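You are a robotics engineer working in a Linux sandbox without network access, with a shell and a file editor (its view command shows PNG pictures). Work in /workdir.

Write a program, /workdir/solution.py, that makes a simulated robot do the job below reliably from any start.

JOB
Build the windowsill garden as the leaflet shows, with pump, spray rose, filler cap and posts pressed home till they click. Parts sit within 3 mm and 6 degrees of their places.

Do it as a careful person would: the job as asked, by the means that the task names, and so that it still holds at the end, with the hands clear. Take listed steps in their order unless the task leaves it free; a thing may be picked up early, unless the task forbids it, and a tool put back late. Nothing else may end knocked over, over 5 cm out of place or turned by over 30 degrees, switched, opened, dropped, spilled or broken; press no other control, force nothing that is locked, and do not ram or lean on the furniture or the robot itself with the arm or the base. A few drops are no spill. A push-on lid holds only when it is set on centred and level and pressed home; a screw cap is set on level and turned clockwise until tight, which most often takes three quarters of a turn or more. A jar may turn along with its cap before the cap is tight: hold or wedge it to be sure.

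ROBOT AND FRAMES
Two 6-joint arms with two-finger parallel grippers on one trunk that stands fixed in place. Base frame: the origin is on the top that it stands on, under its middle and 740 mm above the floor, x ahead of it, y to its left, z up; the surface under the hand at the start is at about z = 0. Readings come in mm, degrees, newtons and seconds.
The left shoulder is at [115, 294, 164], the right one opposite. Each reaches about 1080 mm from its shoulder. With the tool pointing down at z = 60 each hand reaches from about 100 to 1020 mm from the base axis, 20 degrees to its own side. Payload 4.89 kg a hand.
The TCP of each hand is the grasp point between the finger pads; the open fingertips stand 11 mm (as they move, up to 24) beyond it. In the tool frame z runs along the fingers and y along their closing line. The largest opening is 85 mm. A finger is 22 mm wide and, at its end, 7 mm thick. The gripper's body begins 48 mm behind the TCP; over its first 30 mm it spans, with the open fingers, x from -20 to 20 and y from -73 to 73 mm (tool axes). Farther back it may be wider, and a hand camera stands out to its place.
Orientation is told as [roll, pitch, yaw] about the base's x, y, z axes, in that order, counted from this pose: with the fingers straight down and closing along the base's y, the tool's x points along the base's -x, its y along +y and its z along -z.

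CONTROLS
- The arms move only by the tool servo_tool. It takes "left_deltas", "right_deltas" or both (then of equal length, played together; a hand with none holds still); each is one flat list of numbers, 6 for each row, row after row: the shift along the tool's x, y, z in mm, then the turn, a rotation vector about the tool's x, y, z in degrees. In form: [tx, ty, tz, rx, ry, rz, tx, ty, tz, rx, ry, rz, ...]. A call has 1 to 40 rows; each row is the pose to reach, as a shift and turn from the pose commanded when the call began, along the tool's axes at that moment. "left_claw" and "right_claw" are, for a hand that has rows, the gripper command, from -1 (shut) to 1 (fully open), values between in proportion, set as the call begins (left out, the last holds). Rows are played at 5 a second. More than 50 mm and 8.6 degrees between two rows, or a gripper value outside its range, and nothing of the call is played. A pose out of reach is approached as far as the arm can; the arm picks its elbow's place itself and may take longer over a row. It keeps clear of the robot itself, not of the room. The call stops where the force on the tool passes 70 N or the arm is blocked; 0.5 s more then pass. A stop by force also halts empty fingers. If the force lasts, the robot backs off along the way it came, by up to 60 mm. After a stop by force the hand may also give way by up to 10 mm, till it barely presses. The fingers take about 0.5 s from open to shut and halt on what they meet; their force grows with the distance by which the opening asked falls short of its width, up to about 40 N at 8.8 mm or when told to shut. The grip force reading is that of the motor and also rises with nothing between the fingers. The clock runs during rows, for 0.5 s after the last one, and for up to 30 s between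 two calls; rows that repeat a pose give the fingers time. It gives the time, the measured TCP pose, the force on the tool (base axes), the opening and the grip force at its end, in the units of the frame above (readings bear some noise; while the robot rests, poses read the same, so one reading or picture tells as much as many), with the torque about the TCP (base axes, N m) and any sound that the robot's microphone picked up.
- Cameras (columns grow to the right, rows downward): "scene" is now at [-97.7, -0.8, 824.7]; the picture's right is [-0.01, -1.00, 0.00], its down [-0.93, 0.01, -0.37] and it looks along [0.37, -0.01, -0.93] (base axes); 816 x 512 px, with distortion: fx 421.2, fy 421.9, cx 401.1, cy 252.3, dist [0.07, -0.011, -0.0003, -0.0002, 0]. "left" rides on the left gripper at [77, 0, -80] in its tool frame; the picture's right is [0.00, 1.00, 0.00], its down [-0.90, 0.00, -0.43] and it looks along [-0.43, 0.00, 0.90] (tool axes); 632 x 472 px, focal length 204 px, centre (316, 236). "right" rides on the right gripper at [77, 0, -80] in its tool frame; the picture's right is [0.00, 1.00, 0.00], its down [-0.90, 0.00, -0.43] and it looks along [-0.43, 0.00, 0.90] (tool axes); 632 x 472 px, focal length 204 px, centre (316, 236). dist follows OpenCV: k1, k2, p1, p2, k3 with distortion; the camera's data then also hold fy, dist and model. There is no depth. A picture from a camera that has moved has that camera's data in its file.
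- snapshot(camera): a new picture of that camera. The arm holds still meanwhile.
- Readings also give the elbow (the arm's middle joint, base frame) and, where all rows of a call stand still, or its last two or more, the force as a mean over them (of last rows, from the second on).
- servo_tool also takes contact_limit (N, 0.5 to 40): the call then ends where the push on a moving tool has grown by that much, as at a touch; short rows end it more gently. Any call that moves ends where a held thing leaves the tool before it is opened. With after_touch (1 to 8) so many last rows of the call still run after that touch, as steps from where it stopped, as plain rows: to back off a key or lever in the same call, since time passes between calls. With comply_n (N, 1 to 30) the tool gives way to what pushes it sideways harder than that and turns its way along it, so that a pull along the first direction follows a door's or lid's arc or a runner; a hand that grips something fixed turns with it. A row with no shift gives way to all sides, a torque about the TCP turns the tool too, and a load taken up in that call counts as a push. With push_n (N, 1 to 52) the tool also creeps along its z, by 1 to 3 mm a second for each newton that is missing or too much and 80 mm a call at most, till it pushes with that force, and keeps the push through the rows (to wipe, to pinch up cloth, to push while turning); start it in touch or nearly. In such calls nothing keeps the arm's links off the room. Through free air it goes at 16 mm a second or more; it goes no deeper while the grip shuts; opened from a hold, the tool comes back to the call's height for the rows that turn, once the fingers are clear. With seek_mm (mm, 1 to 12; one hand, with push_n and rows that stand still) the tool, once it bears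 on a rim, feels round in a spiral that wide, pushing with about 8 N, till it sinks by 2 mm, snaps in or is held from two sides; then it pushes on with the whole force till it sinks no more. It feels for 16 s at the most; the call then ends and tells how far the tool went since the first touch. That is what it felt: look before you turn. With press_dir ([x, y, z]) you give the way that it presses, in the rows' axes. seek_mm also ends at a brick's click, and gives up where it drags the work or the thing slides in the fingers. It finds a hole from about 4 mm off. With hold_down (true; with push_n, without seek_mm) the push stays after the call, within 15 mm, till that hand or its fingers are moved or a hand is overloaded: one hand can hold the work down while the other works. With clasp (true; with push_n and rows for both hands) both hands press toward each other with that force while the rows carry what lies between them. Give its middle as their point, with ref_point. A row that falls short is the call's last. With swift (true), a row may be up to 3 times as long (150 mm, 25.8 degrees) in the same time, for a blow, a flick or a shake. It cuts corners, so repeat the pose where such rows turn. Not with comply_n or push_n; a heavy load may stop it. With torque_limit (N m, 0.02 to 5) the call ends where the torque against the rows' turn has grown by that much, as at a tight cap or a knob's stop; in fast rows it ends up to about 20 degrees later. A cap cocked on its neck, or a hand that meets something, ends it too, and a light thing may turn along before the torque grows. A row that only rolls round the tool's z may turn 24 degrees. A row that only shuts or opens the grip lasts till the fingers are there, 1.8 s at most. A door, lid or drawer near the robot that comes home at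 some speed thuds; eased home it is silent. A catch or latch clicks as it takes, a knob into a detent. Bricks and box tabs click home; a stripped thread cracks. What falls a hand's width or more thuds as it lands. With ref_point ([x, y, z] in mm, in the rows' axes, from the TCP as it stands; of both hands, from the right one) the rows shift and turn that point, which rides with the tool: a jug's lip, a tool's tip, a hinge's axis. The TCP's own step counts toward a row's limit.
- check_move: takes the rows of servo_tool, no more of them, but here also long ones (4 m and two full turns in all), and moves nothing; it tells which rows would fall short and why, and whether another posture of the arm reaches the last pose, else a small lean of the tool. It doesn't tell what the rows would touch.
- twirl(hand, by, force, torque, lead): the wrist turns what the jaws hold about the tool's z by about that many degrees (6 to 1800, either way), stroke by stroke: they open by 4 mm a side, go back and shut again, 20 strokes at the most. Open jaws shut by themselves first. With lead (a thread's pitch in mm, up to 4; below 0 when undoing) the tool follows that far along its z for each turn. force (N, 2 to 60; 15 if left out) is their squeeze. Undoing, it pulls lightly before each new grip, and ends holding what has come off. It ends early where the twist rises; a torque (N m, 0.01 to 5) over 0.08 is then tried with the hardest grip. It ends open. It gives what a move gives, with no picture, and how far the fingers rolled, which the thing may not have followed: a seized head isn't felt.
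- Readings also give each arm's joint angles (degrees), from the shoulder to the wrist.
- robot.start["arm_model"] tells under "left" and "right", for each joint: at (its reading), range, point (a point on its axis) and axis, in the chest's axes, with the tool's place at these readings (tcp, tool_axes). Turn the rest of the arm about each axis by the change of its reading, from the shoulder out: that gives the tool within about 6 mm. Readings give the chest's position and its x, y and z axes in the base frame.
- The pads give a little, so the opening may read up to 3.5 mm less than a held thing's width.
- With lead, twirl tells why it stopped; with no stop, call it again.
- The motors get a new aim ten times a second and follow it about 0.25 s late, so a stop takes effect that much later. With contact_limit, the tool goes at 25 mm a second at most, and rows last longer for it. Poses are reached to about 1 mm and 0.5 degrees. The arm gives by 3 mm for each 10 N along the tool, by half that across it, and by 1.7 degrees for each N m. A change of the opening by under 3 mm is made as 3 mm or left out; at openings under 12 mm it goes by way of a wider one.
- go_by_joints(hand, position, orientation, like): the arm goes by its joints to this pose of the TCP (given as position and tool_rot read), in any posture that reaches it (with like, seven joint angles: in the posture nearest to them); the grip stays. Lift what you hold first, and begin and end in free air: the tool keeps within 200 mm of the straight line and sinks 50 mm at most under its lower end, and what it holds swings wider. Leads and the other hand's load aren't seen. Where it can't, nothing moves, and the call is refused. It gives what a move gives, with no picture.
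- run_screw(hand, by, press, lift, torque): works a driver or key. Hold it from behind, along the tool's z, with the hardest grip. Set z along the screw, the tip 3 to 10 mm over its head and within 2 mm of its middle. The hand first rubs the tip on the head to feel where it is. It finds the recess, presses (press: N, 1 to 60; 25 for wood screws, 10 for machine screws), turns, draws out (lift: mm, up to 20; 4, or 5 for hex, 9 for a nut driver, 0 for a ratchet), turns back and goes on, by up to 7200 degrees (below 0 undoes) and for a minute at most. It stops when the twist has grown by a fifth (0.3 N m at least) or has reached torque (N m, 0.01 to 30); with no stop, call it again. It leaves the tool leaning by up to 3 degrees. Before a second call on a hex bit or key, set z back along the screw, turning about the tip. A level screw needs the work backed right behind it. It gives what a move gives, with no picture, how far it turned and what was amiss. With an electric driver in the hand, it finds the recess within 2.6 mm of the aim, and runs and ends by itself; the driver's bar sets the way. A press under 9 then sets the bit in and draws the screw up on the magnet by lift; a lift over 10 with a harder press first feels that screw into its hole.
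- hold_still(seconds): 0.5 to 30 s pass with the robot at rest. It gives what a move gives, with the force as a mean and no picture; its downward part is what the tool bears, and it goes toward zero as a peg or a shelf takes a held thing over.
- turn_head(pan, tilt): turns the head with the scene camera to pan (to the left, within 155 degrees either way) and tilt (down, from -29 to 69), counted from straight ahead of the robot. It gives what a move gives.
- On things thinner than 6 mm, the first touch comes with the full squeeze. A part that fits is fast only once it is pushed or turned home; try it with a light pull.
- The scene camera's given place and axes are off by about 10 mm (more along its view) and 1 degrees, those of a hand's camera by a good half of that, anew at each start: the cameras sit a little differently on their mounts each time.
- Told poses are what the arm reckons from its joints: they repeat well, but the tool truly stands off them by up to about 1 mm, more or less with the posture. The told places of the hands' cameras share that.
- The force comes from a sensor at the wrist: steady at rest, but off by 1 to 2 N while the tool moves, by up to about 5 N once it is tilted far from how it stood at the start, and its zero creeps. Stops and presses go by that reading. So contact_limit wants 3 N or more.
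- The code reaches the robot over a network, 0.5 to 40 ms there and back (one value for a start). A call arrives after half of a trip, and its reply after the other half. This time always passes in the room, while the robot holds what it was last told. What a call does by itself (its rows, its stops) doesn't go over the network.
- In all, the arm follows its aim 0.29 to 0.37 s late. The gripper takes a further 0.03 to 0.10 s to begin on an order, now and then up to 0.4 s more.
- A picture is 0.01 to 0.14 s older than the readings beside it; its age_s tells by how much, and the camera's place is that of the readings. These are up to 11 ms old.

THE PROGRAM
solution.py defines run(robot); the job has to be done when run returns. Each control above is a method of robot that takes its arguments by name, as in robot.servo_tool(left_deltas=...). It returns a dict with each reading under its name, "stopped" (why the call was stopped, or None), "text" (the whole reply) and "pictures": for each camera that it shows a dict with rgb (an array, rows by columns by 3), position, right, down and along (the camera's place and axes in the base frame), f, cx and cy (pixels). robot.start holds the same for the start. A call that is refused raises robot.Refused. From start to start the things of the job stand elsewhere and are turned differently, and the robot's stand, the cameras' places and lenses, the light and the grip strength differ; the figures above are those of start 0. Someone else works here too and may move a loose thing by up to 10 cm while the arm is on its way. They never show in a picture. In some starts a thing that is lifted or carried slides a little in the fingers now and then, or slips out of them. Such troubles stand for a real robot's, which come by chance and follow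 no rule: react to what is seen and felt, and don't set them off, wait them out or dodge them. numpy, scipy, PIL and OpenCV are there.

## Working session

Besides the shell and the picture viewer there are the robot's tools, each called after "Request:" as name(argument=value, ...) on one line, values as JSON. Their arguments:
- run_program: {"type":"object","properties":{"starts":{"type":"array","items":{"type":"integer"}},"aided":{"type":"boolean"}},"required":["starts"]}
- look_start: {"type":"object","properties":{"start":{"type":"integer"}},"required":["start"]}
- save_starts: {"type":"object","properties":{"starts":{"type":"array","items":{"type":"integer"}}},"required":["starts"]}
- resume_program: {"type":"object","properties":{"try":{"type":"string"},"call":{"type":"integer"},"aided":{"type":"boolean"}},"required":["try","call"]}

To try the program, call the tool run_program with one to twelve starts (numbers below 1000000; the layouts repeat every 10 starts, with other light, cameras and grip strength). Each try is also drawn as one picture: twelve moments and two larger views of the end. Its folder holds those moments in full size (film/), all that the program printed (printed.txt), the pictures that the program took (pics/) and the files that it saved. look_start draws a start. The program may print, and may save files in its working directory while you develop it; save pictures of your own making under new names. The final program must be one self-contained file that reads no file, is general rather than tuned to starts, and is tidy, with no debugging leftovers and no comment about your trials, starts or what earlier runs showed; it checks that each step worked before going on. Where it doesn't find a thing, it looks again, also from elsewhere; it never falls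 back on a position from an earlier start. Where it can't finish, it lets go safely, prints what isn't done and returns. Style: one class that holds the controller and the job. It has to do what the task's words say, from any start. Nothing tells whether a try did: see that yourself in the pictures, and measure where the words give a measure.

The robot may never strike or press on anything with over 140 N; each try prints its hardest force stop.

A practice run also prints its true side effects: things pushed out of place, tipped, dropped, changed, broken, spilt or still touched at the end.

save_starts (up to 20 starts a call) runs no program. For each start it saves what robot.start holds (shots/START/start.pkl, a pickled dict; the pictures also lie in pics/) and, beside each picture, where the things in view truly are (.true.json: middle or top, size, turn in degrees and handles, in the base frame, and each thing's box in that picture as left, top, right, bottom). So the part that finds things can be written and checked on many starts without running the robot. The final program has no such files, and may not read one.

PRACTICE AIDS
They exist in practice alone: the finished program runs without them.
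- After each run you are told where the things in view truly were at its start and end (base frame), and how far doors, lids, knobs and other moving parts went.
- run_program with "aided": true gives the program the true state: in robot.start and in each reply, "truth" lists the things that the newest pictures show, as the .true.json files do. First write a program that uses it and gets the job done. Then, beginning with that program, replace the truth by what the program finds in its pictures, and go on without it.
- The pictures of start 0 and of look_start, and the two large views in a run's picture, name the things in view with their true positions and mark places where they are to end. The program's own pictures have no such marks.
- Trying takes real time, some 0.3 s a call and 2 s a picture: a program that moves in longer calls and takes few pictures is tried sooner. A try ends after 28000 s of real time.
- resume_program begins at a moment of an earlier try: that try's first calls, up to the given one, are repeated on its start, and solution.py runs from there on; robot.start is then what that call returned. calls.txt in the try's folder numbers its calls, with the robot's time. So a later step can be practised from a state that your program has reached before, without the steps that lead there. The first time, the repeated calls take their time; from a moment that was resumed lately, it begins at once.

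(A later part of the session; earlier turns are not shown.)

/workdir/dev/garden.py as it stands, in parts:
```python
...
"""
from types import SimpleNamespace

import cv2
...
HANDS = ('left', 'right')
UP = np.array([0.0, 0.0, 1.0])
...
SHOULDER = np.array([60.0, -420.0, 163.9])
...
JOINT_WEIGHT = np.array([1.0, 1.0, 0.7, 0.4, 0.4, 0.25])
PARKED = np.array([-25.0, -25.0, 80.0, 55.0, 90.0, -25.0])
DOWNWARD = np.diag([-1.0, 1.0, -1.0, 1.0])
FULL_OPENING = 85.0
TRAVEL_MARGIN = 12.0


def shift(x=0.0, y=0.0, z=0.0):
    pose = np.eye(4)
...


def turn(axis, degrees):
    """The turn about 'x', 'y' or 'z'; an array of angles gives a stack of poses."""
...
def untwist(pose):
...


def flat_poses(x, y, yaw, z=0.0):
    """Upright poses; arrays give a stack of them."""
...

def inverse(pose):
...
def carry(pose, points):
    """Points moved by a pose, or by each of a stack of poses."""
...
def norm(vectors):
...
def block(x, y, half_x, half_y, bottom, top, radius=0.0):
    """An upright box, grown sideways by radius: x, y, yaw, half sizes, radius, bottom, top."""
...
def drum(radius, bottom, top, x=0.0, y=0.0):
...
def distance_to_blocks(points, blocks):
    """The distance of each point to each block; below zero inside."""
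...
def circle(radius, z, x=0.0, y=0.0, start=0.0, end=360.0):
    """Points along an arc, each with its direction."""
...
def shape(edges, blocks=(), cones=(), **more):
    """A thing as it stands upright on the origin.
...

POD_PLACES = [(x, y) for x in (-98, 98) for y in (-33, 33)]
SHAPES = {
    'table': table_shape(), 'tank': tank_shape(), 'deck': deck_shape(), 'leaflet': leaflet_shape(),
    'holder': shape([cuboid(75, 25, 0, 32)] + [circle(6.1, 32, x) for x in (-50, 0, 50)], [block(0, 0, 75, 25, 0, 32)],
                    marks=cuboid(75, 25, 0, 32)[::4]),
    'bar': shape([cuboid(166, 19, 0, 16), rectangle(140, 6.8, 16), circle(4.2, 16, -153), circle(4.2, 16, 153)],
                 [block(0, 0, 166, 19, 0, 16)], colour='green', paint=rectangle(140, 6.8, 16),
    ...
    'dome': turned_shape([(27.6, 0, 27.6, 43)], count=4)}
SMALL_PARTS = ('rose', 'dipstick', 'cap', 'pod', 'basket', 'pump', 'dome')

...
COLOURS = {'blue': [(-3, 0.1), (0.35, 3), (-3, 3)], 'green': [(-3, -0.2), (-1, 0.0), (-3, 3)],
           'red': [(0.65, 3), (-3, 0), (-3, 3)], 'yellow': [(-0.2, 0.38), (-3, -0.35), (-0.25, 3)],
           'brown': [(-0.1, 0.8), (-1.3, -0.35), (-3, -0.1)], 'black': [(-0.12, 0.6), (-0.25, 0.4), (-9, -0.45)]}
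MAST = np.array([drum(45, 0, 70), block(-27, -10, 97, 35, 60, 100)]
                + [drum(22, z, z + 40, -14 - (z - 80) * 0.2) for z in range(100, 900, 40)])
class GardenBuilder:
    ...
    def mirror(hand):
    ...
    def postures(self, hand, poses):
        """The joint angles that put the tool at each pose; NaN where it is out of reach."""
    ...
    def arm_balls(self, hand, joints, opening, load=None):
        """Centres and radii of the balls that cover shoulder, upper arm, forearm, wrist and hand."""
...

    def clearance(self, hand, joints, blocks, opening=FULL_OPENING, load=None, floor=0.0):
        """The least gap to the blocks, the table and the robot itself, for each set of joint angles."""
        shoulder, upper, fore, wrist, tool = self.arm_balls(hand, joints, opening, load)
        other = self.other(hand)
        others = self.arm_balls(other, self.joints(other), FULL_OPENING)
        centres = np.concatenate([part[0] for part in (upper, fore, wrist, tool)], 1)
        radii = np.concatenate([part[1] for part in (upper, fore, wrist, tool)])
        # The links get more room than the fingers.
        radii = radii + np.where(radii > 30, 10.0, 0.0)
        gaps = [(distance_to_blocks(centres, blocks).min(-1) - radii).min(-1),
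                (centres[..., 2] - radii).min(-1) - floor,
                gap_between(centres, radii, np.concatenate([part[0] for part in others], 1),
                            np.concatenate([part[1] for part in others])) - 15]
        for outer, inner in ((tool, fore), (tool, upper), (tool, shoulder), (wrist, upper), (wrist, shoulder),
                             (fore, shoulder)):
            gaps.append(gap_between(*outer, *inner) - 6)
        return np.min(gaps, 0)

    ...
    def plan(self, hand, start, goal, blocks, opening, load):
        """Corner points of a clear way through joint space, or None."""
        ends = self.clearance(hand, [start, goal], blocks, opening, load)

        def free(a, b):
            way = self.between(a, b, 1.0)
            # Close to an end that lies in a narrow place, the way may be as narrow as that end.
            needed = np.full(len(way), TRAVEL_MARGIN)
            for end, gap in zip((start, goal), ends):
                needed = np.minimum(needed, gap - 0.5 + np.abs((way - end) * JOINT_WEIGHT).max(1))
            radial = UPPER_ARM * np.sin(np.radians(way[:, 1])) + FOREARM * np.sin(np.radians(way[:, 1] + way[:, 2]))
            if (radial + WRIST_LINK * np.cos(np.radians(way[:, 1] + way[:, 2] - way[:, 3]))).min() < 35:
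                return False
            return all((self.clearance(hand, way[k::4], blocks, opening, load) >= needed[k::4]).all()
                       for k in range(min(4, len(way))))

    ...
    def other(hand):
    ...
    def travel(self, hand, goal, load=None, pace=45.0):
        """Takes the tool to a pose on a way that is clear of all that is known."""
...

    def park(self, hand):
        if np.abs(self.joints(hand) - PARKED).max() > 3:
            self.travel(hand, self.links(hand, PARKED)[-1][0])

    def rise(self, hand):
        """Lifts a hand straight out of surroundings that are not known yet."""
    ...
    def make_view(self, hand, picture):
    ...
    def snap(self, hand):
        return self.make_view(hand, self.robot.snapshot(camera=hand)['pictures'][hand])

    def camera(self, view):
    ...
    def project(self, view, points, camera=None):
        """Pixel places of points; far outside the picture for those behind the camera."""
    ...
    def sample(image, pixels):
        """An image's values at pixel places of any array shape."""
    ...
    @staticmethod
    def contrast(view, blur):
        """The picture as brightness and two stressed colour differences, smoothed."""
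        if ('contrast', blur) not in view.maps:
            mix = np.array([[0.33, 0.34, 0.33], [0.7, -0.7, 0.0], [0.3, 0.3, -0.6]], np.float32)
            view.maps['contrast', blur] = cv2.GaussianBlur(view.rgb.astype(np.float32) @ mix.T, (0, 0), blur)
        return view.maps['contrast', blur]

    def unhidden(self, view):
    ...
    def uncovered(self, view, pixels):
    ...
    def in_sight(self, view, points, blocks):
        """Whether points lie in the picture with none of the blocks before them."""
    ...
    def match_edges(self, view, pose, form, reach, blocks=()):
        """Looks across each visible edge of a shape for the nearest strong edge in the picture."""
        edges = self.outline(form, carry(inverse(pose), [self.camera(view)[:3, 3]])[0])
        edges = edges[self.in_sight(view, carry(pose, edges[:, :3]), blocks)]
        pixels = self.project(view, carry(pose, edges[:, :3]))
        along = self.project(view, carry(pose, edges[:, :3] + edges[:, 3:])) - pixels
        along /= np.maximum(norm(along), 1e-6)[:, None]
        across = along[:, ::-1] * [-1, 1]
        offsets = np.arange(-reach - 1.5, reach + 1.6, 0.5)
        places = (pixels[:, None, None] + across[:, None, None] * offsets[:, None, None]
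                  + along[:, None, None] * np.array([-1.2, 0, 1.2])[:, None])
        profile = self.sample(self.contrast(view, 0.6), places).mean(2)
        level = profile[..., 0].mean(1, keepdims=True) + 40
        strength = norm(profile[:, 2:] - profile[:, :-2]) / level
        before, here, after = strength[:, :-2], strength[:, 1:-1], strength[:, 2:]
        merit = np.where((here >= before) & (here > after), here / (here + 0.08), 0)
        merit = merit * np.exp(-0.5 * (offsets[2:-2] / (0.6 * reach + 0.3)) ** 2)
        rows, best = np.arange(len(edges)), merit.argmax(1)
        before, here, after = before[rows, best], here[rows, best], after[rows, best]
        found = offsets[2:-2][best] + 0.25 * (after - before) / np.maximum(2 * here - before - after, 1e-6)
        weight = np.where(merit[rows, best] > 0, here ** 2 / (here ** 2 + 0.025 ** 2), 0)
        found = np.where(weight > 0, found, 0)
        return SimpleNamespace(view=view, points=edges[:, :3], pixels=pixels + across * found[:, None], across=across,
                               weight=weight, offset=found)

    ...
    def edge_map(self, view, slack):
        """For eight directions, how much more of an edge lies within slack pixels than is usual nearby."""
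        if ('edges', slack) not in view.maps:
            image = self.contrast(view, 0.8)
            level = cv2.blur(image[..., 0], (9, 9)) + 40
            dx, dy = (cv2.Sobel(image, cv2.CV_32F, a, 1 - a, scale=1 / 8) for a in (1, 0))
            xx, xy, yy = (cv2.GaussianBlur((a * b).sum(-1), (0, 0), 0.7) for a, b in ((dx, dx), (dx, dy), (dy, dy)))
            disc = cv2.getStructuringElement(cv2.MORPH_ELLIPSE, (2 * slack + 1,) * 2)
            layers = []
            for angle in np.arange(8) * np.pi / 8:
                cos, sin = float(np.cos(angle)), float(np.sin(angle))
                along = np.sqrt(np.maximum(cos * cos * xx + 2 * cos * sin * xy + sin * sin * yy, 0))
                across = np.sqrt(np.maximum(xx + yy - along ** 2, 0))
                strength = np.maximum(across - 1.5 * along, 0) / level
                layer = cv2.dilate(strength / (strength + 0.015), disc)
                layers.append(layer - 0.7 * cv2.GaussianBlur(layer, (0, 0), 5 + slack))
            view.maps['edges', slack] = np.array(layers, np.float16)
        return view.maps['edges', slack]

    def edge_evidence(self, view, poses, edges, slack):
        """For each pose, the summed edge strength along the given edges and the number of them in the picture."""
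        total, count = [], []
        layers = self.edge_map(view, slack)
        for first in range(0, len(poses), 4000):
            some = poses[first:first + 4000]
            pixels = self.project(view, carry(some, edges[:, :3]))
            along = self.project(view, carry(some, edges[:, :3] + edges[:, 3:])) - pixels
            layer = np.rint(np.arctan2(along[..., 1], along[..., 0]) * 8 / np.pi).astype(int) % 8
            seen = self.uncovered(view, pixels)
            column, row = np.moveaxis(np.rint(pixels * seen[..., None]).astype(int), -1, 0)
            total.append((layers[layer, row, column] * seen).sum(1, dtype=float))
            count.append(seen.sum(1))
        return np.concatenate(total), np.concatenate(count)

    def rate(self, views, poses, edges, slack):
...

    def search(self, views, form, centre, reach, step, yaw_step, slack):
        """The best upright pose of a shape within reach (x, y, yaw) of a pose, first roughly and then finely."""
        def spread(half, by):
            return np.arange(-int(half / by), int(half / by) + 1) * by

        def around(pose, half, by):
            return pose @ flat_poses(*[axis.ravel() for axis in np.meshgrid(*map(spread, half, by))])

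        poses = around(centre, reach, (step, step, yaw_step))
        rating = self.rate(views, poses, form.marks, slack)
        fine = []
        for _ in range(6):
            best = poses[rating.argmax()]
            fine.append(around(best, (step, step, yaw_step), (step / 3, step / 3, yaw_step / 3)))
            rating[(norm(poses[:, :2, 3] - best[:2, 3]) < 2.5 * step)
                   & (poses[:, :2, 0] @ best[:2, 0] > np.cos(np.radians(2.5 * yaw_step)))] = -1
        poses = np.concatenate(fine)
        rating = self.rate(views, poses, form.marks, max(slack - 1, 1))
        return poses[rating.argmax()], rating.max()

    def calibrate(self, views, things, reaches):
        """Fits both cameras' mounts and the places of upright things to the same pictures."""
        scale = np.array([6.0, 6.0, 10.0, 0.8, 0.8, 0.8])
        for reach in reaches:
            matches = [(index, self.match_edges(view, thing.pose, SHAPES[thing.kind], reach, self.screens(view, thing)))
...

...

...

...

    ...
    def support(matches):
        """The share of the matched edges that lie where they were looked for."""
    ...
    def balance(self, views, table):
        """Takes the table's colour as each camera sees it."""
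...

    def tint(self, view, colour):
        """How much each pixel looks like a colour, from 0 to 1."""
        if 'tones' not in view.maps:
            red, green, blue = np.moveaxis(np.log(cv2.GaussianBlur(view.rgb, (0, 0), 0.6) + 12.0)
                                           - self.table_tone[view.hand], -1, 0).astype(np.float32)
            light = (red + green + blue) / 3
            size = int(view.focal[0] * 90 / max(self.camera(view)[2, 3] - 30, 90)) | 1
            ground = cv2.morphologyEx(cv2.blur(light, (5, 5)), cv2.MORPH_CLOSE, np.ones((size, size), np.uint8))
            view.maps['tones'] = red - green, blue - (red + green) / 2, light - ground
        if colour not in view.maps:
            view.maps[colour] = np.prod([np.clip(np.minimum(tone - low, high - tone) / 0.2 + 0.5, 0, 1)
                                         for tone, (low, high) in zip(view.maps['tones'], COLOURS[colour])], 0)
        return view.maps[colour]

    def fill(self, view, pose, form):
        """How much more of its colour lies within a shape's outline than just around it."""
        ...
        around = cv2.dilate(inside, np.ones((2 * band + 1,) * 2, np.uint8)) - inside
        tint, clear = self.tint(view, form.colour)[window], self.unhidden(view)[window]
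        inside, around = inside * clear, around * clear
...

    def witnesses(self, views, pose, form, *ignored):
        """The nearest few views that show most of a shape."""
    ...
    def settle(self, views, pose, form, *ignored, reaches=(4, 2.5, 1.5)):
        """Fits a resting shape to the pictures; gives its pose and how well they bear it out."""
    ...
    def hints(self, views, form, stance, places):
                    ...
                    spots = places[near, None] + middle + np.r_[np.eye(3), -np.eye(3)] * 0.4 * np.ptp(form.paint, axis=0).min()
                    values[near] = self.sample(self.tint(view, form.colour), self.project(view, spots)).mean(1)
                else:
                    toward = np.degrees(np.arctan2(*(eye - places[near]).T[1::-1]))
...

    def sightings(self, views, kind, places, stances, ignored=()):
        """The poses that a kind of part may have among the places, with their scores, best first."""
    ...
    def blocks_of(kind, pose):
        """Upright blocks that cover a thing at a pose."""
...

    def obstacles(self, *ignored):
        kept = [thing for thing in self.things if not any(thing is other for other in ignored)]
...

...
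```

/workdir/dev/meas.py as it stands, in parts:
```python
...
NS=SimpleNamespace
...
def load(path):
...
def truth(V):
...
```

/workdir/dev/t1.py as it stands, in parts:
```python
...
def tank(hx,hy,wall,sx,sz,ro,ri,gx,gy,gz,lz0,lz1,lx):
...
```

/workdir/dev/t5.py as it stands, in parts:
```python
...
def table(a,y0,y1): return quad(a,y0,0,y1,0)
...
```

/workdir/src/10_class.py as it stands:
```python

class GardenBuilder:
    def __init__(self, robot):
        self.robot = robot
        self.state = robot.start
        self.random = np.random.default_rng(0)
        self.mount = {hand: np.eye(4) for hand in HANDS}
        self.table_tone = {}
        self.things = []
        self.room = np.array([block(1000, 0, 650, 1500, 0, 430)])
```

```bash
cd /workdir && python3 - <<'E'
p='/workdir/src/40_vision.py'; s=open(p).read()
s=s.replace('''        if ('contrast', blur) not in view.maps:
            mix = np.array([[0.33, 0.34, 0.33], [0.7, -0.7, 0.0], [0.3, 0.3, -0.6]], np.float32)
            view.maps['contrast', blur] = cv2.GaussianBlur(view.rgb.astype(np.float32) @ mix.T, (0, 0), blur)
        return view.maps['contrast', blur]
''','''        if 'contrast' not in view.maps:
            mix = np.array([[0.33, 0.34, 0.33], [0.7, -0.7, 0.0], [0.3, 0.3, -0.6]], np.float32)
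            view.maps['contrast'] = cv2.GaussianBlur(view.rgb.astype(np.float32) @ mix.T, (0, 0), 0.6)
        return view.maps['contrast']
''').replace("def contrast(view, blur):","def contrast(view):").replace("self.contrast(view, 0.6)","self.contrast(view)").replace("image = self.contrast(view, 0.8)","image = cv2.GaussianBlur(self.contrast(view), (0, 0), 0.55)")
s=s.replace("view.maps['edges', slack] = np.array(layers, np.float16)","view.maps['edges', slack] = (np.array(layers) * 125).astype(np.int8)")
s=s.replace("total.append((layers[layer, row, column] * seen).sum(1, dtype=float))","total.append((layers[layer, row, column] * seen).sum(1, dtype=float) / 125)")
a=s.index("    def search("); b=s.index("    def calibrate(")
s=s[:a]+'''    def search(self, views, form, centre, reach, step, yaw_step, slack, by_colour=False):
        """The likeliest upright poses of a shape within reach (x, y, yaw) of a pose, best first."""
        def around(pose, halves, steps):
            axes = [np.arange(-int(half / by), int(half / by) + 1) * by for half, by in zip(halves, steps)]
            return pose @ flat_poses(*[axis.ravel() for axis in np.meshgrid(*axes)])

        steps = np.array([step, step, yaw_step])
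        poses = around(centre, reach, steps)
        if by_colour:
            spots = carry(poses, np.linspace(form.paint.min(0), form.paint.max(0), 7))
            colour = sum(self.sample(self.tint(view, form.colour), self.project(view, spots))
                         * self.uncovered(view, self.project(view, spots)).astype(np.float32) for view in views)
            poses = poses[np.argsort(-np.sqrt(colour).sum(1))[:8000]]
        rating, found = self.rate(views, poses, form.marks, slack), []
        for _ in range(6):
            best = poses[rating.argmax()]
            rating[(norm(poses[:, :2, 3] - best[:2, 3]) < 2.5 * step)
                   & (poses[:, :2, 0] @ best[:2, 0] > np.cos(np.radians(2.5 * yaw_step)))] = -1
            fine = around(best, steps, steps / 3)
            fine_rating = self.rate(views, fine, form.marks, slack - 2)
            found.append((fine_rating.max(), fine[fine_rating.argmax()]))
        return [pose for _, pose in sorted(found, key=lambda one: -one[0])]

'''+s[b:]
open(p,'w').write(s)

p='/workdir/src/45_detect.py'; s=open(p).read()
a=s.index("    def tint("); b=s.index("    def fill(")
s=s[:a]+'''    def tint(self, view, colour):
        """How much each pixel looks like a colour, from 0 to 255."""
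        if colour not in view.maps:
            red, green, blue = np.moveaxis(np.log(cv2.GaussianBlur(view.rgb, (0, 0), 0.6) + 12.0)
                                           - self.table_tone[view.hand], -1, 0).astype(np.float32)
            light = (red + green + blue) / 3
            size = int(view.focal[0] * 90 / max(self.camera(view)[2, 3] - 30, 90)) | 1
            ground = cv2.morphologyEx(cv2.blur(light, (5, 5)), cv2.MORPH_CLOSE, np.ones((size, size), np.uint8))
            tones = red - green, blue - (red + green) / 2, light - ground
            for name, ranges in COLOURS.items():
                view.maps[name] = (255 * np.prod([np.clip(np.minimum(tone - low, high - tone) / 0.2 + 0.5, 0, 1)
                                                  for tone, (low, high) in zip(tones, ranges)], 0)).astype(np.uint8)
        return view.maps[colour]

'''+s[b:]
s=s.replace("tint, clear = self.tint(view, form.colour)[window], self","tint, clear = self.tint(view, form.colour)[window] / 255, self")
s=s.replace("self.project(view, spots)).mean(1)\n","self.project(view, spots)).mean(1) / 255\n")
open(p,'w').write(s)

p='/workdir/src/20_arm.py'; s=open(p).read()
s=s.replace('''        gaps = [(distance_to_blocks(centres, blocks).min(-1) - radii).min(-1),
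''','''        gaps = [(distance_to_blocks(centres, blocks).min(-1) - radii).min(-1),
                (distance_to_blocks(shoulder[0][:, -1], blocks) - shoulder[1][-1]).min(-1),
''')
s=s.replace("ends = self.clearance(hand, [start, goal], blocks, opening, load)","ends = self.clearance(hand, [start, goal], blocks, opening, load, PART_HEIGHT)")
s=s.replace("return all((self.clearance(hand, way[k::4], blocks, opening, load) >= needed[k::4]).all()","return all((self.clearance(hand, way[k::4], blocks, opening, load, PART_HEIGHT) >= needed[k::4]).all()")
open(p,'w').write(s)
p='/workdir/src/00_head.py'; s=open(p).read()
s=s.replace("TRAVEL_MARGIN = 12.0\n","TRAVEL_MARGIN = 12.0\nPART_HEIGHT = 66.0  # travel stays above loose parts, wherever they are\nSURE = 0.6  # the score from which a sighting is believed\n"); open(p,'w').write(s)
p='/workdir/src/10_class.py'; s=open(p).read()
s=s.replace("        self.things = []\n","        self.things = []\n        self.views = []\n        self.table = self.tank = None\n")
s=s.replace("        self.room = np.array([block(1000, 0, 650, 1500, 0, 430)])\n","")
open(p,'w').write(s)
p='/workdir/src/50_world.py'; s=open(p).read()
a=s.index("    def obstacles(")
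s=s[:a]+'''    def solids(self, *ignored):
        kept = [thing for thing in self.things if not any(thing is other for other in ignored)]
        return np.concatenate([MAST] + [self.blocks_of(thing.kind, thing.pose) for thing in kept])

    def obstacles(self, *ignored):
        """Until the table has been found, all that is low down before the robot counts as in the way."""
        return self.solids(*ignored) if self.table else np.r_[MAST, [block(1000, 0, 650, 1500, 0, 420)]]

    def screens(self, view, *ignored):
        """All that may hide something in a picture, the arms included."""
        if 'arms' not in view.maps:
            view.maps['arms'] = np.array([
                drum(0.9 * radius, z - 0.8 * radius, z + 0.8 * radius, x, y) for hand in HANDS
                for centres, radii in self.arm_balls(hand, view.joints[hand], FULL_OPENING)[:4 + (hand != view.hand)]
                for (x, y, z), radius in zip(centres[0], radii) if radius > 15])
        return np.r_[self.solids(*ignored), view.maps['arms']]

    def add(self, kind, pose):
        self.things.append(Thing(kind, pose))
        return self.things[-1]

    def all_of(self, kind):
        return [thing for thing in self.things if thing.kind == kind]

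    def free_places(self, step, gap, *ignored):
        """A grid of places on the table that keep a gap from all that is known."""
        places = carry(self.table.pose, [(x, y, 0) for x in range(-620, 621, step) for y in range(-470, 471, step)])
        blocks = np.r_[self.solids(*ignored), [drum(70, 0, 100, SHOULDER[0], side * SHOULDER[1]) for side in (-1, 1)]]
        blocks = blocks[blocks[:, 6] < 40]
        return np.concatenate([some[distance_to_blocks(some + 8 * UP, blocks).min(1) > gap]
                               for some in np.array_split(places, len(places) // 4000 + 1)])
'''
open(p,'w').write(s)
p='/workdir/src/00_head.py'; s=open(p).read()
s=s.replace("from types import SimpleNamespace\n","from types import SimpleNamespace\n"); open(p,'w').write(s)
p='/workdir/src/50_world.py'; s=open(p).read()
s=s.replace("Thing(kind, pose)","SimpleNamespace(kind=kind, form=SHAPES[kind], pose=pose, seat=None)"); open(p,'w').write(s)
E
cat > src/55_survey.py <<'E'

    # ------------------------------------------------------------------ looking around

    def look_at(self, point, distance, hands=HANDS, ignored=()):
        """Takes a picture of a point from a side that it has not been seen from; None if there is no way to."""
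        earlier = np.array([self.camera(view)[:3, 3] - point for view in self.views] + [1e4 * UP])
        earlier = earlier[norm(earlier) < 1.6 * distance]
        choices = []
        for hand in hands:
            yaw, pitch, stretch = (axis.ravel() for axis in np.meshgrid(np.arange(0, 360, 20), [-50, -25, 0, 20],
                                                                        [1.0, 1.3, 1.7]))
            poses = turn('z', yaw) @ turn('y', pitch) @ DOWNWARD
            sights = poses[:, :3, :3] @ SIGHT
            eyes = point - sights * (distance * stretch)[:, None]
            poses[:, :3, 3] = eyes - poses[:, :3, :3] @ CAMERA
            joints = self.postures(hand, poses)
            for k in np.flatnonzero(np.isfinite(joints).all(1)):
                sameness = (-earlier @ sights[k] / norm(earlier)).max(initial=0.6)
                choices.append((np.abs((joints[k] - self.joints(hand)) * JOINT_WEIGHT).max() / 80 + 4 * stretch[k]
                                + abs(pitch[k]) / 60 + 8 * sameness + (not self.parked(self.other(hand))),
                                hand, poses[k], joints[k], eyes[k]))
        blocks, solids = self.obstacles(), self.solids(*ignored)
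        for _, hand, pose, joints, eye in sorted(choices, key=lambda choice: choice[0])[:200]:
            if (distance_to_blocks(np.linspace(point, eye, 40)[3:], solids).min() > 3
                    and self.clearance(hand, joints, blocks, floor=PART_HEIGHT)[0] > TRAVEL_MARGIN + 5):
                self.park(self.other(hand))
                if self.travel(hand, pose):
                    return self.snap(hand)
        return None

    def overview(self, turned):
        """Pictures all round from high up, with each hand in turn."""
        for hand in HANDS:
            self.park(self.other(hand))
            side = self.mirror(hand)
            for x, yaw, pitch in ((480, -75, 0), (480, 0, -22), (480, 80, 0), (400, 140, 8)):
                pose = shift(x, -150 - 2 * turned, 470) @ turn('z', yaw + turned) @ turn('y', pitch) @ DOWNWARD
                self.travel(hand, side @ pose @ side)
                self.snap(hand)

    def find_workplace(self):
        """Finds tank, deck, table and leaflet in the pictures so far, and sets the cameras right by them."""
        views, self.things, self.table = self.views, [], None
        self.mount = {hand: np.eye(4) for hand in HANDS}
        for kind in ('tank', 'deck'):
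            self.add(kind, self.search(views, SHAPES[kind], shift(450, -50), (350, 560, 90), 16, 6, 4)[0])
        if min(self.calibrate(views, self.things, (8, 6, 4, 3, 2, 1.5)).values()) < 0.55:
            return False
        self.tank = self.things[0]
        # The tank stands toward the back of the table.
        poses = np.array([self.search(views, SHAPES['table'], self.tank.pose @ turn('z', flip) @ shift(y=-130),
                                      (120, 100, 10), 15, 2, 4)[0] for flip in (0, 180)])
        self.table = self.add('table', poses[self.rate(views, poses, SHAPES['table'].marks, 2).argmax()])
        self.add('leaflet', self.search(views, SHAPES['leaflet'], self.table.pose @ shift(0, 200), (520, 200, 24),
                                        16, 6, 4)[0])
        self.calibrate(views, self.things, (4, 3, 2, 1.5))
        self.balance(views, self.table)
        return True

    def find_large(self, kind):
        """Finds the bar or the holder, looking from elsewhere as long as the pictures leave a doubt."""
        form = SHAPES[kind]
        for _ in range(8):
            poses = self.search(self.views, form, self.table.pose, (620, 470, 90), 14, 6 if form.colour else 10, 4,
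                                form.colour is not None)
            seen = [(self.witnesses(self.views, pose, form), pose) for pose in poses]
            pose, score = max([self.settle(views, pose, form) for views, pose in seen if views] + [(None, 0)],
                              key=lambda one: one[1])
            if score > SURE:
                return self.add(kind, pose)
            self.look_at(self.least_seen(), 420)
        return None

    def least_seen(self):
        """The middle of the free part of the table that the pictures so far show worst."""
        places = self.free_places(50, 15) + 20 * UP
        seen = sum(self.in_sight(view, places, self.screens(view)) * (300 / norm(places - self.camera(view)[:3, 3])) ** 3
                   for view in self.views) + sum(norm(places - point) < 150 for point in self.sought)
        want = (norm(places[:, None] - places) < 180) @ (1 / (0.15 + seen))
        self.sought.append(places[want.argmax()])
        return self.sought[-1]

    def find_small(self, views, places, kinds=SMALL_PARTS, fallen=False):
        """Adds the missing parts that the pictures surely show, and gives the places of doubtful sightings."""
        found = []
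        for kind in kinds:
            form = SHAPES[kind]
            if len(self.all_of(kind)) < form.count:
                stances = form.stances if fallen else form.stances[kind == 'pump':][:1]
                found += [(score, kind, pose) for score, pose in self.sightings(views, kind, places, stances)]
        doubts = []
        for score, kind, pose in sorted(found, key=lambda one: -one[0]):
            middle = carry(pose, [SHAPES[kind].middle])[0]
            if len(self.all_of(kind)) < SHAPES[kind].count and distance_to_blocks(middle, self.solids()).min() > 8:
                if score > SURE:
                    self.add(kind, pose)
                elif score > 0.35:
                    doubts.append((kind, middle))
        return [middle for kind, middle in doubts if len(self.all_of(kind)) < SHAPES[kind].count
                and distance_to_blocks(middle, self.solids()).min() > 8]

    def hunt(self, kinds, fallen=False, looks=16):
        """Looks at doubtful sightings and badly seen places until no part of these kinds is missing."""
        self.sought = []
        for _ in range(looks):
            doubts = self.find_small(self.views, self.free_places(5, 6), kinds, fallen)
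            if all(len(self.all_of(kind)) == SHAPES[kind].count for kind in kinds):
                return True
            doubts = [point for point in doubts if sum(norm(point - other) < 30 for other in self.sought) < 2]
            self.sought += doubts[:1]
            self.look_at(*((doubts[0], 230) if doubts else (self.least_seen(), 330)))
        return False

    def orient(self, thing, evidence):
        """Turns a thing's pose by half a turn if the pictures speak more for that."""
        thing.pose = max((thing.pose, thing.pose @ turn('z', 180)), key=evidence)

    def find_posts(self, holder):
        form = SHAPES['post']
        poses = [holder.pose @ shift(x, 0, 32 - POST_FOOT) for x in (-50, 0, 50)]
        fits = [self.settle(self.witnesses(self.views, pose, form), pose, form, reaches=(2, 1.5)) for pose in poses]
        for pose, _ in sorted(fits, key=lambda one: -one[1])[:2]:
            self.add('post', pose)

    def survey(self):
        """Finds everything on the table and calibrates the hand cameras on tank and deck."""
        for hand in HANDS:
            self.rise(hand)
        for turned in (0, 30, -30):
            self.overview(turned)
            if self.find_workplace():
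                break
        else:
            return False
        deck, holder = self.all_of('deck')[0], self.find_large('holder')
        if holder is None:
            return False
        self.find_posts(holder)
        for hand in HANDS[::-1]:
            for thing, height, count in ((self.tank, 50, 4), (deck, 15, 1)):
                for _ in range(count):
                    self.look_at(thing.pose[:3, 3] + height * UP, 220, [hand], [thing])
        self.orient(self.tank, lambda pose: sum(self.fill(view, pose, self.tank.form) for view in self.views
                                                if carry(inverse(pose), [self.camera(view)[:3, 3]])[0, 1] < -120))
        self.orient(deck, lambda pose: self.support([self.match_edges(view, pose, DECK_FITTINGS, 1.5)
                                                     for view in self.witnesses(self.views, pose, deck.form, deck)]))
        self.calibrate(self.views, [self.tank, deck, holder], (3, 2, 1.5, 1.5))
        self.find_large('bar')
        self.hunt(SMALL_PARTS)
        return True
E
python3 - <<'E'
p='/workdir/src/08_parts.py'; s=open(p).read()
s=s.replace("POD_PLACES = [","POST_FOOT = 18.0\nPOD_PLACES = [")
s=s.replace("SMALL_PARTS =","DECK_FITTINGS = shape([circle(6.5, 12, 0, -44), circle(9.5, 22, 0, 44)], SHAPES['deck'].blocks)\nSMALL_PARTS =")
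open(p,'w').write(s)
p='/workdir/src/00_head.py'; s=open(p).read()
s=s.replace("FULL_OPENING = 85.0\n","FULL_OPENING = 85.0\nCAMERA = np.array([77.0, 0.0, -80.0])  # in the tool frame\nSIGHT = np.array([-0.309, 0.0, 0.951])  # a line of sight that passes well clear of the fingers\n"); open(p,'w').write(s)
p='/workdir/src/30_motion.py'; s=open(p).read()
s=s.replace('''    def park(self, hand):
        if np.abs(self.joints(hand) - PARKED).max() > 3:
''','''    def parked(self, hand):
        return np.abs(self.joints(hand) - PARKED).max() < 3

    def park(self, hand):
        if not self.parked(hand):
'''); open(p,'w').write(s)
p='/workdir/src/40_vision.py'; s=open(p).read()
s=s.replace('''        return self.make_view(hand, self.robot.snapshot(camera=hand)['pictures'][hand])
''','''        self.views.append(self.make_view(hand, self.robot.snapshot(camera=hand)['pictures'][hand]))
        return self.views[-1]
'''); open(p,'w').write(s)
p='/workdir/src/10_class.py'; s=open(p).read()
s=s.replace("        self.views = []\n","        self.views = []\n        self.sought = []\n"); open(p,'w').write(s)
p='/workdir/src/20_arm.py'; s=open(p).read()
s=s.replace("def clearance(self, hand, joints, blocks, opening=FULL_OPENING, load=None, floor=0.0):","def clearance(self, hand, joints, blocks, opening=FULL_OPENING, load=None, floor=0.0, beside=PARKED):")
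s=s.replace('''        """The least gap to the blocks, the table and the robot itself, for each set of joint angles."""''','''        """The least gap to the blocks, the floor and the robot itself, for each set of joint angles.

        beside is the posture of the other arm.
        """''')
s=s.replace('''        other = self.other(hand)
        others = self.arm_balls(other, self.joints(other), FULL_OPENING)
''','''        others = self.arm_balls(self.other(hand), beside, FULL_OPENING)
''')
s=s.replace('''        ends = self.clearance(hand, [start, goal], blocks, opening, load, PART_HEIGHT)
''','''        def gaps(joints):
            return self.clearance(hand, joints, blocks, opening, load, PART_HEIGHT, self.joints(self.other(hand)))

        ends = gaps([start, goal])
''')
s=s.replace('''            return all((self.clearance(hand, way[k::4], blocks, opening, load, PART_HEIGHT) >= needed[k::4]).all()
                       for k in range(min(4, len(way))))''','''            return all((gaps(way[k::4]) >= needed[k::4]).all() for k in range(min(4, len(way))))''')
open(p,'w').write(s)
E
dev/build.sh
cat > dev/harness.py <<'E'
import sys, os; sys.path.insert(0,'/workdir/dev')
os.environ.setdefault('OMP_NUM_THREADS','1'); os.environ.setdefault('OPENBLAS_NUM_THREADS','1')
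import pickle, time, resource
from garden import *
import garden as G
cv2.setNumThreads(1)
class Counter:
    """counts robot calls and remembers the newest truth"""
    def __init__(s,robot): s._r=robot; s.n=0; s.truth=None; s.start=robot.start; s.Refused=robot.Refused
    def __getattr__(s,name):
        f=getattr(s._r,name)
        def call(**k):
            s.n+=1; r=f(**k); s.truth=r.get('truth',s.truth); return r
        return call
class Rec(GardenBuilder):
    def __init__(s,robot):
        super().__init__(Counter(robot)); s.nviews=0; s.t0=time.time(); s.tag=''; s.logf=open('log.txt','w'); s.vf=open('views.seq','wb')
    def log(s,*a):
        print(f"[{s.robot.n} t{s.state['time']:.0f}]",*[np.round(x,2) if isinstance(x,(float,np.floating,np.ndarray)) else x for x in a],file=s.logf,flush=True)
    def snap(s,hand):
        v=super().snap(hand); v.truth=s.robot.truth; v.tag=s.tag; v.time=s.state['time']; v.index=s.nviews; v.call=s.robot.n; s.nviews+=1
        d=dict(vars(v)); d['maps']={}; d['rgb']=None; d['things']=[(t.kind,t.pose.copy()) for t in s.things]; d['mount']=dict(s.mount); pickle.dump(d,s.vf); s.vf.flush(); return v
    def dump(s,name='state.pkl'):
        pickle.dump(dict(mount=s.mount,tone=s.table_tone,things=[{k:v for k,v in vars(t).items() if k!='form'} for t in s.things],call=s.robot.n,state={k:v for k,v in s.state.items() if k!='pictures'}),open(name,'wb'))
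    def restore(s,path):
        d=pickle.load(open(path,'rb')); restore(s,d)
    def usage(s):
        u=resource.getrusage(resource.RUSAGE_SELF); return f"sim {s.state['time']:.0f}s real {time.time()-s.t0:.0f}s cpu {u.ru_utime:.0f}s mem {u.ru_maxrss//1024}MB calls {s.robot.n} pics {s.nviews}"
def restore(s,d):
    s.mount=d['mount']; s.table_tone=d['tone']; s.things=[SimpleNamespace(form=SHAPES[t['kind']],**t) for t in d['things']]
    s.tank=s.all_of('tank')[0]; s.table=s.all_of('table')[0]
E
cat >> dev/meas.py <<'E'
import glob
def run_dir(r): return r if '/' in str(r) else sorted(glob.glob(f'/workdir/runs/{r}*'))[0]
def loadrun(r,state='state.pkl',only=None):
    import harness
    r=run_dir(r); V=[]; f=open(r+'/views.seq','rb')
    while True:
        try: d=pickle.load(f)
        except EOFError: break
        v=NS(**d)
        if only is None or only(v): v.rgb=cv2.imread(f'{r}/pics/{v.call:03d}_{v.hand}.png')[:,:,::-1].copy()
        V.append(v)
    d=pickle.load(open(r+'/'+state,'rb')); g=GardenBuilder(NS(start=d['state'])); harness.restore(g,d)
    return g,V
E
cat > solution.py <<'E'
import sys; sys.path.insert(0,'/workdir/dev')
from harness import *
def run(robot):
    g=Rec(robot)
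    ok=g.survey(); g.dump()
    print(ok,g.usage(),'missing',[k for k in SHAPES if len(g.all_of(k))<SHAPES[k].count])
    p=g.all_of('pump')[0]; c=g.all_of('cap')[0]
    for t,n in ((p,5),(c,2)):
        for k in range(n): g.look_at(carry(t.pose,[t.form.middle])[0],190,ignored=[t])
E
```

```text
1050 dev/garden.py
```

Request:
run_program(starts=[0,1,6], aided=true)

```text
start 0: the program crashed; ended at 261 s after 73 calls; force stops 0; side effects: none; picture: runs/009_start0/film.png
truly, at the start (base frame, mm): planting deck middle [363.0, -183.0, 16.0], turned -127.0 degrees; slotted basket middle [300.0, 443.0, 23.0], turned -37.0 degrees; cress pod middle [511.0, 323.0, 32.0], turned 44.0 degrees; growing dome middle [233.0, 376.0, 22.0], turned 19.0 degrees; slotted basket middle [568.0, 579.0, 23.0], turned 11.0 degrees; cress pod middle [404.0, 333.0, 32.0], turned -10.0 degrees; growing dome middle [79.0, 174.0, 22.0], turned 120.0 degrees; slotted basket middle [589.0, 418.0, 23.0], turned 68.0 degrees; cress pod middle [178.0, 261.0, 32.0], turned 117.0 degrees; growing dome middle [72.0, 59.0, 22.0], turned -138.0 degrees; slotted basket middle [619.0, 327.0, 23.0], turned -3.0 degrees; cress pod middle [508.0, 205.0, 32.0], turned -52.0 degrees; growing dome middle [183.0, -126.0, 22.0], turned 21.0 degrees; dipstick middle [300.0, 268.0, 35.0], turned 13.0 degrees; lamp bar middle [-76.0, -142.0, 8.0], turned -48.0 degrees; small pump middle [484.0, 41.0, 16.0], turned -137.0 degrees
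truly, at the end (base frame, mm): planting deck middle [363.0, -183.0, 16.0], turned -127.0 degrees; slotted basket middle [300.0, 443.0, 23.0], turned -37.0 degrees; cress pod middle [511.0, 323.0, 32.0], turned 44.0 degrees; growing dome middle [233.0, 376.0, 22.0], turned 19.0 degrees; slotted basket middle [568.0, 579.0, 23.0], turned 11.0 degrees; cress pod middle [404.0, 333.0, 32.0], turned -10.0 degrees; growing dome middle [79.0, 174.0, 22.0], turned 120.0 degrees; slotted basket middle [589.0, 418.0, 23.0], turned 68.0 degrees; cress pod middle [178.0, 261.0, 32.0], turned 117.0 degrees; growing dome middle [72.0, 59.0, 22.0], turned -138.0 degrees; slotted basket middle [619.0, 327.0, 23.0], turned -3.0 degrees; cress pod middle [508.0, 205.0, 32.0], turned -52.0 degrees; growing dome middle [183.0, -126.0, 22.0], turned 21.0 degrees; dipstick middle [300.0, 268.0, 35.0], turned 13.0 degrees; lamp bar middle [-76.0, -142.0, 8.0], turned -48.0 degrees; small pump middle [484.0, 41.0, 16.0], turned -137.0 degrees
Traceback (most recent call last):
  File "solution.py", line 5, in run
    ok=g.survey(); g.dump()
  File "/workdir/dev/garden.py", line 1049, in survey
    self.hunt(SMALL_PARTS)
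    ~~~~~~~~~^^^^^^^^^^^^^
  File "/workdir/dev/garden.py", line 1011, in hunt
    self.look_at(*((doubts[0], 230) if doubts else (self.least_seen(), 330)))
    ~~~~~~~~~~~~^^^^^^^^^^^^^^^^^^^^^^^^^^^^^^^^^^^^^^^^^^^^^^^^^^^^^^^^^^^^^
  File "/workdir/dev/garden.py", line 927, in look_at
    if self.travel(hand, pose):
       ~~~~~~~~~~~^^^^^^^^^^^^
  File "/workdir/dev/garden.py", line 489, in travel
    self.follow(hand, way, pace)
    ~~~~~~~~~~~^^^^^^^^^^^^^^^^^
  File "/workdir/dev/garden.py", line 480, in follow
    return self.play(hand, rows + rows[-1:])
           ~~~~~~~~~^^^^^^^^^^^^^^^^^^^^^^^^
  File "/workdir/dev/garden.py", line 452, in play
    self.state = self.robot.servo_tool(**call, **options)
                 ~~~~~~~~~~~~~~~~~~~~~^^^^^^^^^^^^^^^^^^^
  File "/workdir/dev/harness.py", line 13, in call
    s.n+=1; r=f(**k); s.truth=r.get('truth',s.truth); return r
              ~^^^^^
Refused: row 1 steps farther than a row can; nothing moved

start 1: the program crashed; ended at 302 s after 85 calls; force stops 0; side effects: none; picture: runs/009_start1/film.png
truly, at the start (base frame, mm): planting deck middle [471.0, -466.0, 16.0], turned 96.0 degrees; slotted basket middle [772.0, 80.0, 23.0], turned -33.0 degrees; cress pod middle [1015.0, 17.0, 32.0], turned -67.0 degrees; growing dome middle [405.0, 54.0, 22.0], turned 66.0 degrees; slotted basket middle [851.0, -140.0, 23.0], turned 179.0 degrees; cress pod middle [1082.0, -123.0, 32.0], turned 118.0 degrees; growing dome middle [550.0, -2.0, 22.0], turned -162.0 degrees; slotted basket middle [754.0, -70.0, 23.0], turned -52.0 degrees; cress pod middle [865.0, -224.0, 32.0], turned -68.0 degrees; growing dome middle [289.0, -388.0, 22.0], turned -118.0 degrees; slotted basket middle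 [928.0, -65.0, 23.0], turned 126.0 degrees; cress pod middle [1010.0, -111.0, 32.0], turned 18.0 degrees; growing dome middle [263.0, -72.0, 22.0], turned -9.0 degrees; dipstick middle [154.0, -44.0, 35.0], turned -80.0 degrees; lamp bar middle [133.0, -241.0, 8.0], turned -5.0 degrees; small pump middle [787.0, -225.0, 16.0], turned -38.0 degrees
truly, at the end (base frame, mm): planting deck middle [471.0, -466.0, 16.0], turned 96.0 degrees; slotted basket middle [772.0, 80.0, 23.0], turned -33.0 degrees; cress pod middle [1015.0, 17.0, 32.0], turned -67.0 degrees; growing dome middle [405.0, 54.0, 22.0], turned 66.0 degrees; slotted basket middle [851.0, -140.0, 23.0], turned 179.0 degrees; cress pod middle [1082.0, -123.0, 32.0], turned 118.0 degrees; growing dome middle [550.0, -2.0, 22.0], turned -162.0 degrees; slotted basket middle [754.0, -70.0, 23.0], turned -52.0 degrees; cress pod middle [865.0, -224.0, 32.0], turned -68.0 degrees; growing dome middle [289.0, -388.0, 22.0], turned -118.0 degrees; slotted basket middle [928.0, -65.0, 23.0], turned 126.0 degrees; cress pod middle [1010.0, -111.0, 32.0], turned 18.0 degrees; growing dome middle [263.0, -72.0, 22.0], turned -9.0 degrees; dipstick middle [154.0, -44.0, 35.0], turned -80.0 degrees; lamp bar middle [133.0, -241.0, 8.0], turned -5.0 degrees; small pump middle [787.0, -225.0, 16.0], turned -38.0 degrees
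True sim 302s real 333s cpu 82s mem 460MB calls 85 pics 34 missing ['pump', 'pod']
Traceback (most recent call last):
  File "solution.py", line 7, in run
    p=g.all_of('pump')[0]; c=g.all_of('cap')[0]
      ~~~~~~~~~~~~~~~~^^^
IndexError: list index out of range

start 6: the program crashed; ended at 369 s after 96 calls; force stops 0; side effects: none; picture: runs/009_start6/film.png
truly, at the start (base frame, mm): planting deck middle [364.0, -97.0, 16.0], turned -133.0 degrees; slotted basket middle [221.0, 259.0, 23.0], turned 8.0 degrees; cress pod middle [654.0, 361.0, 32.0], turned 14.0 degrees; growing dome middle [156.0, -158.0, 22.0], turned 60.0 degrees; slotted basket middle [292.0, 406.0, 23.0], turned -45.0 degrees; cress pod middle [494.0, 378.0, 32.0], turned 106.0 degrees; growing dome middle [-75.0, -62.0, 22.0], turned -40.0 degrees; slotted basket middle [430.0, 331.0, 23.0], turned 131.0 degrees; cress pod middle [517.0, 463.0, 32.0], turned -74.0 degrees; growing dome middle [-38.0, 94.0, 22.0], turned -19.0 degrees; slotted basket middle [575.0, 294.0, 23.0], turned -140.0 degrees; cress pod middle [479.0, 263.0, 32.0], turned -17.0 degrees; growing dome middle [98.0, -253.0, 22.0], turned 75.0 degrees; dipstick middle [118.0, 177.0, 35.0], turned -47.0 degrees; lamp bar middle [-176.0, -189.0, 8.0], turned -80.0 degrees; small pump middle [202.0, 347.0, 16.0], turned -76.0 degrees
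truly, at the end (base frame, mm): planting deck middle [364.0, -97.0, 16.0], turned -133.0 degrees; slotted basket middle [221.0, 259.0, 23.0], turned 8.0 degrees; cress pod middle [654.0, 361.0, 32.0], turned 14.0 degrees; growing dome middle [156.0, -158.0, 22.0], turned 60.0 degrees; slotted basket middle [292.0, 406.0, 23.0], turned -45.0 degrees; cress pod middle [494.0, 378.0, 32.0], turned 106.0 degrees; growing dome middle [-75.0, -62.0, 22.0], turned -40.0 degrees; slotted basket middle [430.0, 331.0, 23.0], turned 131.0 degrees; cress pod middle [517.0, 463.0, 32.0], turned -74.0 degrees; growing dome middle [-38.0, 94.0, 22.0], turned -19.0 degrees; slotted basket middle [575.0, 294.0, 23.0], turned -140.0 degrees; cress pod middle [479.0, 263.0, 32.0], turned -17.0 degrees; growing dome middle [98.0, -253.0, 22.0], turned 75.0 degrees; dipstick middle [118.0, 177.0, 35.0], turned -47.0 degrees; lamp bar middle [-176.0, -189.0, 8.0], turned -80.0 degrees; small pump middle [202.0, 347.0, 16.0], turned -76.0 degrees
True sim 369s real 393s cpu 87s mem 452MB calls 96 pics 34 missing ['pump', 'basket']
Traceback (most recent call last):
  File "solution.py", line 7, in run
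    p=g.all_of('pump')[0]; c=g.all_of('cap')[0]
      ~~~~~~~~~~~~~~~~^^^
IndexError: list index out of range
```

```bash
cd /workdir
tail -12 runs/009_start0/calls.txt | cut -c1-330; echo; head -50 runs/009_start1/calls.txt | cut -c1-110
```

```text
61 205.6 s snapshot
62 215.2 s servo_tool
63 215.2 s snapshot
64 226.1 s servo_tool
65 230.6 s servo_tool
66 230.6 s snapshot
67 236.4 s servo_tool
68 236.4 s snapshot
69 248.2 s servo_tool
70 250.0 s servo_tool
71 250.0 s snapshot
72 261.3 s servo_tool

1 1.1 s servo_tool
2 2.7 s servo_tool
3 4.0 s servo_tool
4 5.7 s servo_tool
5 7.5 s servo_tool
6 11.0 s servo_tool
7 11.0 s snapshot
8 14.7 s servo_tool
9 14.7 s snapshot
10 18.4 s servo_tool
11 18.4 s snapshot
12 21.5 s servo_tool
13 21.5 s snapshot
14 27.0 s servo_tool
15 31.1 s servo_tool
16 31.1 s snapshot
17 34.8 s servo_tool
18 34.8 s snapshot
19 38.5 s servo_tool
20 38.5 s snapshot
21 41.5 s servo_tool
22 41.6 s snapshot
23 66.7 s servo_tool
24 66.7 s snapshot
25 71.6 s servo_tool
26 71.6 s snapshot
27 75.3 s servo_tool
28 75.3 s snapshot
29 84.0 s servo_tool
30 85.1 s servo_tool
31 85.1 s snapshot
32 88.8 s servo_tool
33 88.8 s snapshot
34 92.1 s servo_tool
35 97.6 s servo_tool
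36 97.6 s snapshot
37 102.3 s servo_tool
38 102.3 s snapshot
39 105.2 s servo_tool
40 105.2 s snapshot
41 109.7 s servo_tool
42 109.7 s snapshot
43 116.4 s servo_tool
44 116.4 s snapshot
45 136.0 s servo_tool
46 136.0 s snapshot
47 143.9 s servo_tool
48 149.8 s servo_tool
49 149.8 s snapshot
50 161.3 s servo_tool
```

```bash
cd /workdir/dev && cat > t8.py <<'E'
from meas import *
for r in sys.argv[1:]:
    g,V=loadrun(r); T=truth(V); g.views=V
    print(r,{h:untwist(m).round(2) for h,m in g.mount.items()})
    for t in g.things:
        c=carry(t.pose,[t.form.middle])[0]; d=min((norm(c[:2]-u['centre'][:2]),u['name'].split()[-1],*(c[:2]-u['centre'][:2]).round(1)) for u in T)
        print('  ',t.kind,c.round(0),d[1:] if d[0]<30 else '',end=';')
    print()
    for v in V[8:]: print(v.index,v.hand[0],round(v.time),g.camera(v)[:3,3].round(0),end='; ')
    print()
    places=g.free_places(5,6)
    for k in SMALL_PARTS:
        if len(g.all_of(k))<SHAPES[k].count:
            print(k,[(round(s,2),p[:2,3].round(0)) for s,p in g.sightings(V,k,places,SHAPES[k].stances[k=='pump':][:1])])
E
export OMP_NUM_THREADS=1; python3 t8.py 009_start1 009_start6 | sed 's/np.float64//g; s/array//g'
```

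```text
[ WARN:0@0.647] global loadsave.cpp:275 findDecoder imread_('/workdir/runs/009_start1/pics/007_left.png'): can't open/read file: check file path/integrity
Traceback (most recent call last):
  File "/workdir/dev/t8.py", line 3, in <module>
    g,V=loadrun(r); T=truth(V); g.views=V
        ~~~~~~~^^^
  File "/workdir/dev/meas.py", line 90, in loadrun
    if only is None or only(v): v.rgb=cv2.imread(f'{r}/pics/{v.call:03d}_{v.hand}.png')[:,:,::-1].copy()
                                      ~~~~~~~~~~~~~~~~~~~~~~~~~~~~~~~~~~~~~~~~~~~~~~~~~^^^^^^^^^^
TypeError: 'NoneType' object is not subscriptable
```

```bash
cd /workdir/ && ls runs/009_start1 runs/009_start1/pics | tr '\n' ' '; du -sh runs/009_start1; df -h /workdir | tail -1
```

```text
runs/009_start1: calls.txt film film.png log.txt pics printed.txt solution.py state.pkl views.seq  runs/009_start1/pics: 000_left.json 000_left.png 000_right.json 000_right.png 000_scene.json 000_scene.png 009_left.json 009_left.png 011_left.json 011_left.png 014_left.json 014_left.png 016_left.json 016_left.png 020_right.json 020_right.png 023_right.json 023_right.png 025_right.json 025_right.png 028_right.json 028_right.png 031_right.json 031_right.png 033_right.json 033_right.png 036_right.json 036_right.png 040_right.json 040_right.png 042_right.json 042_right.png 047_left.json 047_left.png 049_left.json 049_left.png 052_left.json 052_left.png 054_left.json 054_left.png 057_left.json 057_left.png 060_left.json 060_left.png 064_right.json 064_right.png 068_right.json 068_right.png 070_right.json 070_right.png 073_right.json 073_right.png 077_right.json 077_right.png 081_left.json 081_left.png 085_right.json 085_right.png 088_right.json 088_right.png 091_left.json 091_left.png 095_right.json 095_right.png 099_left.json 099_left.png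 101_left.json 101_left.png 105_left.json 105_left.png 107_left.json 107_left.png 110_left.json 110_left.png 23M	runs/009_start1
/dev/vda        252G  1.8G   80G   3% /
```

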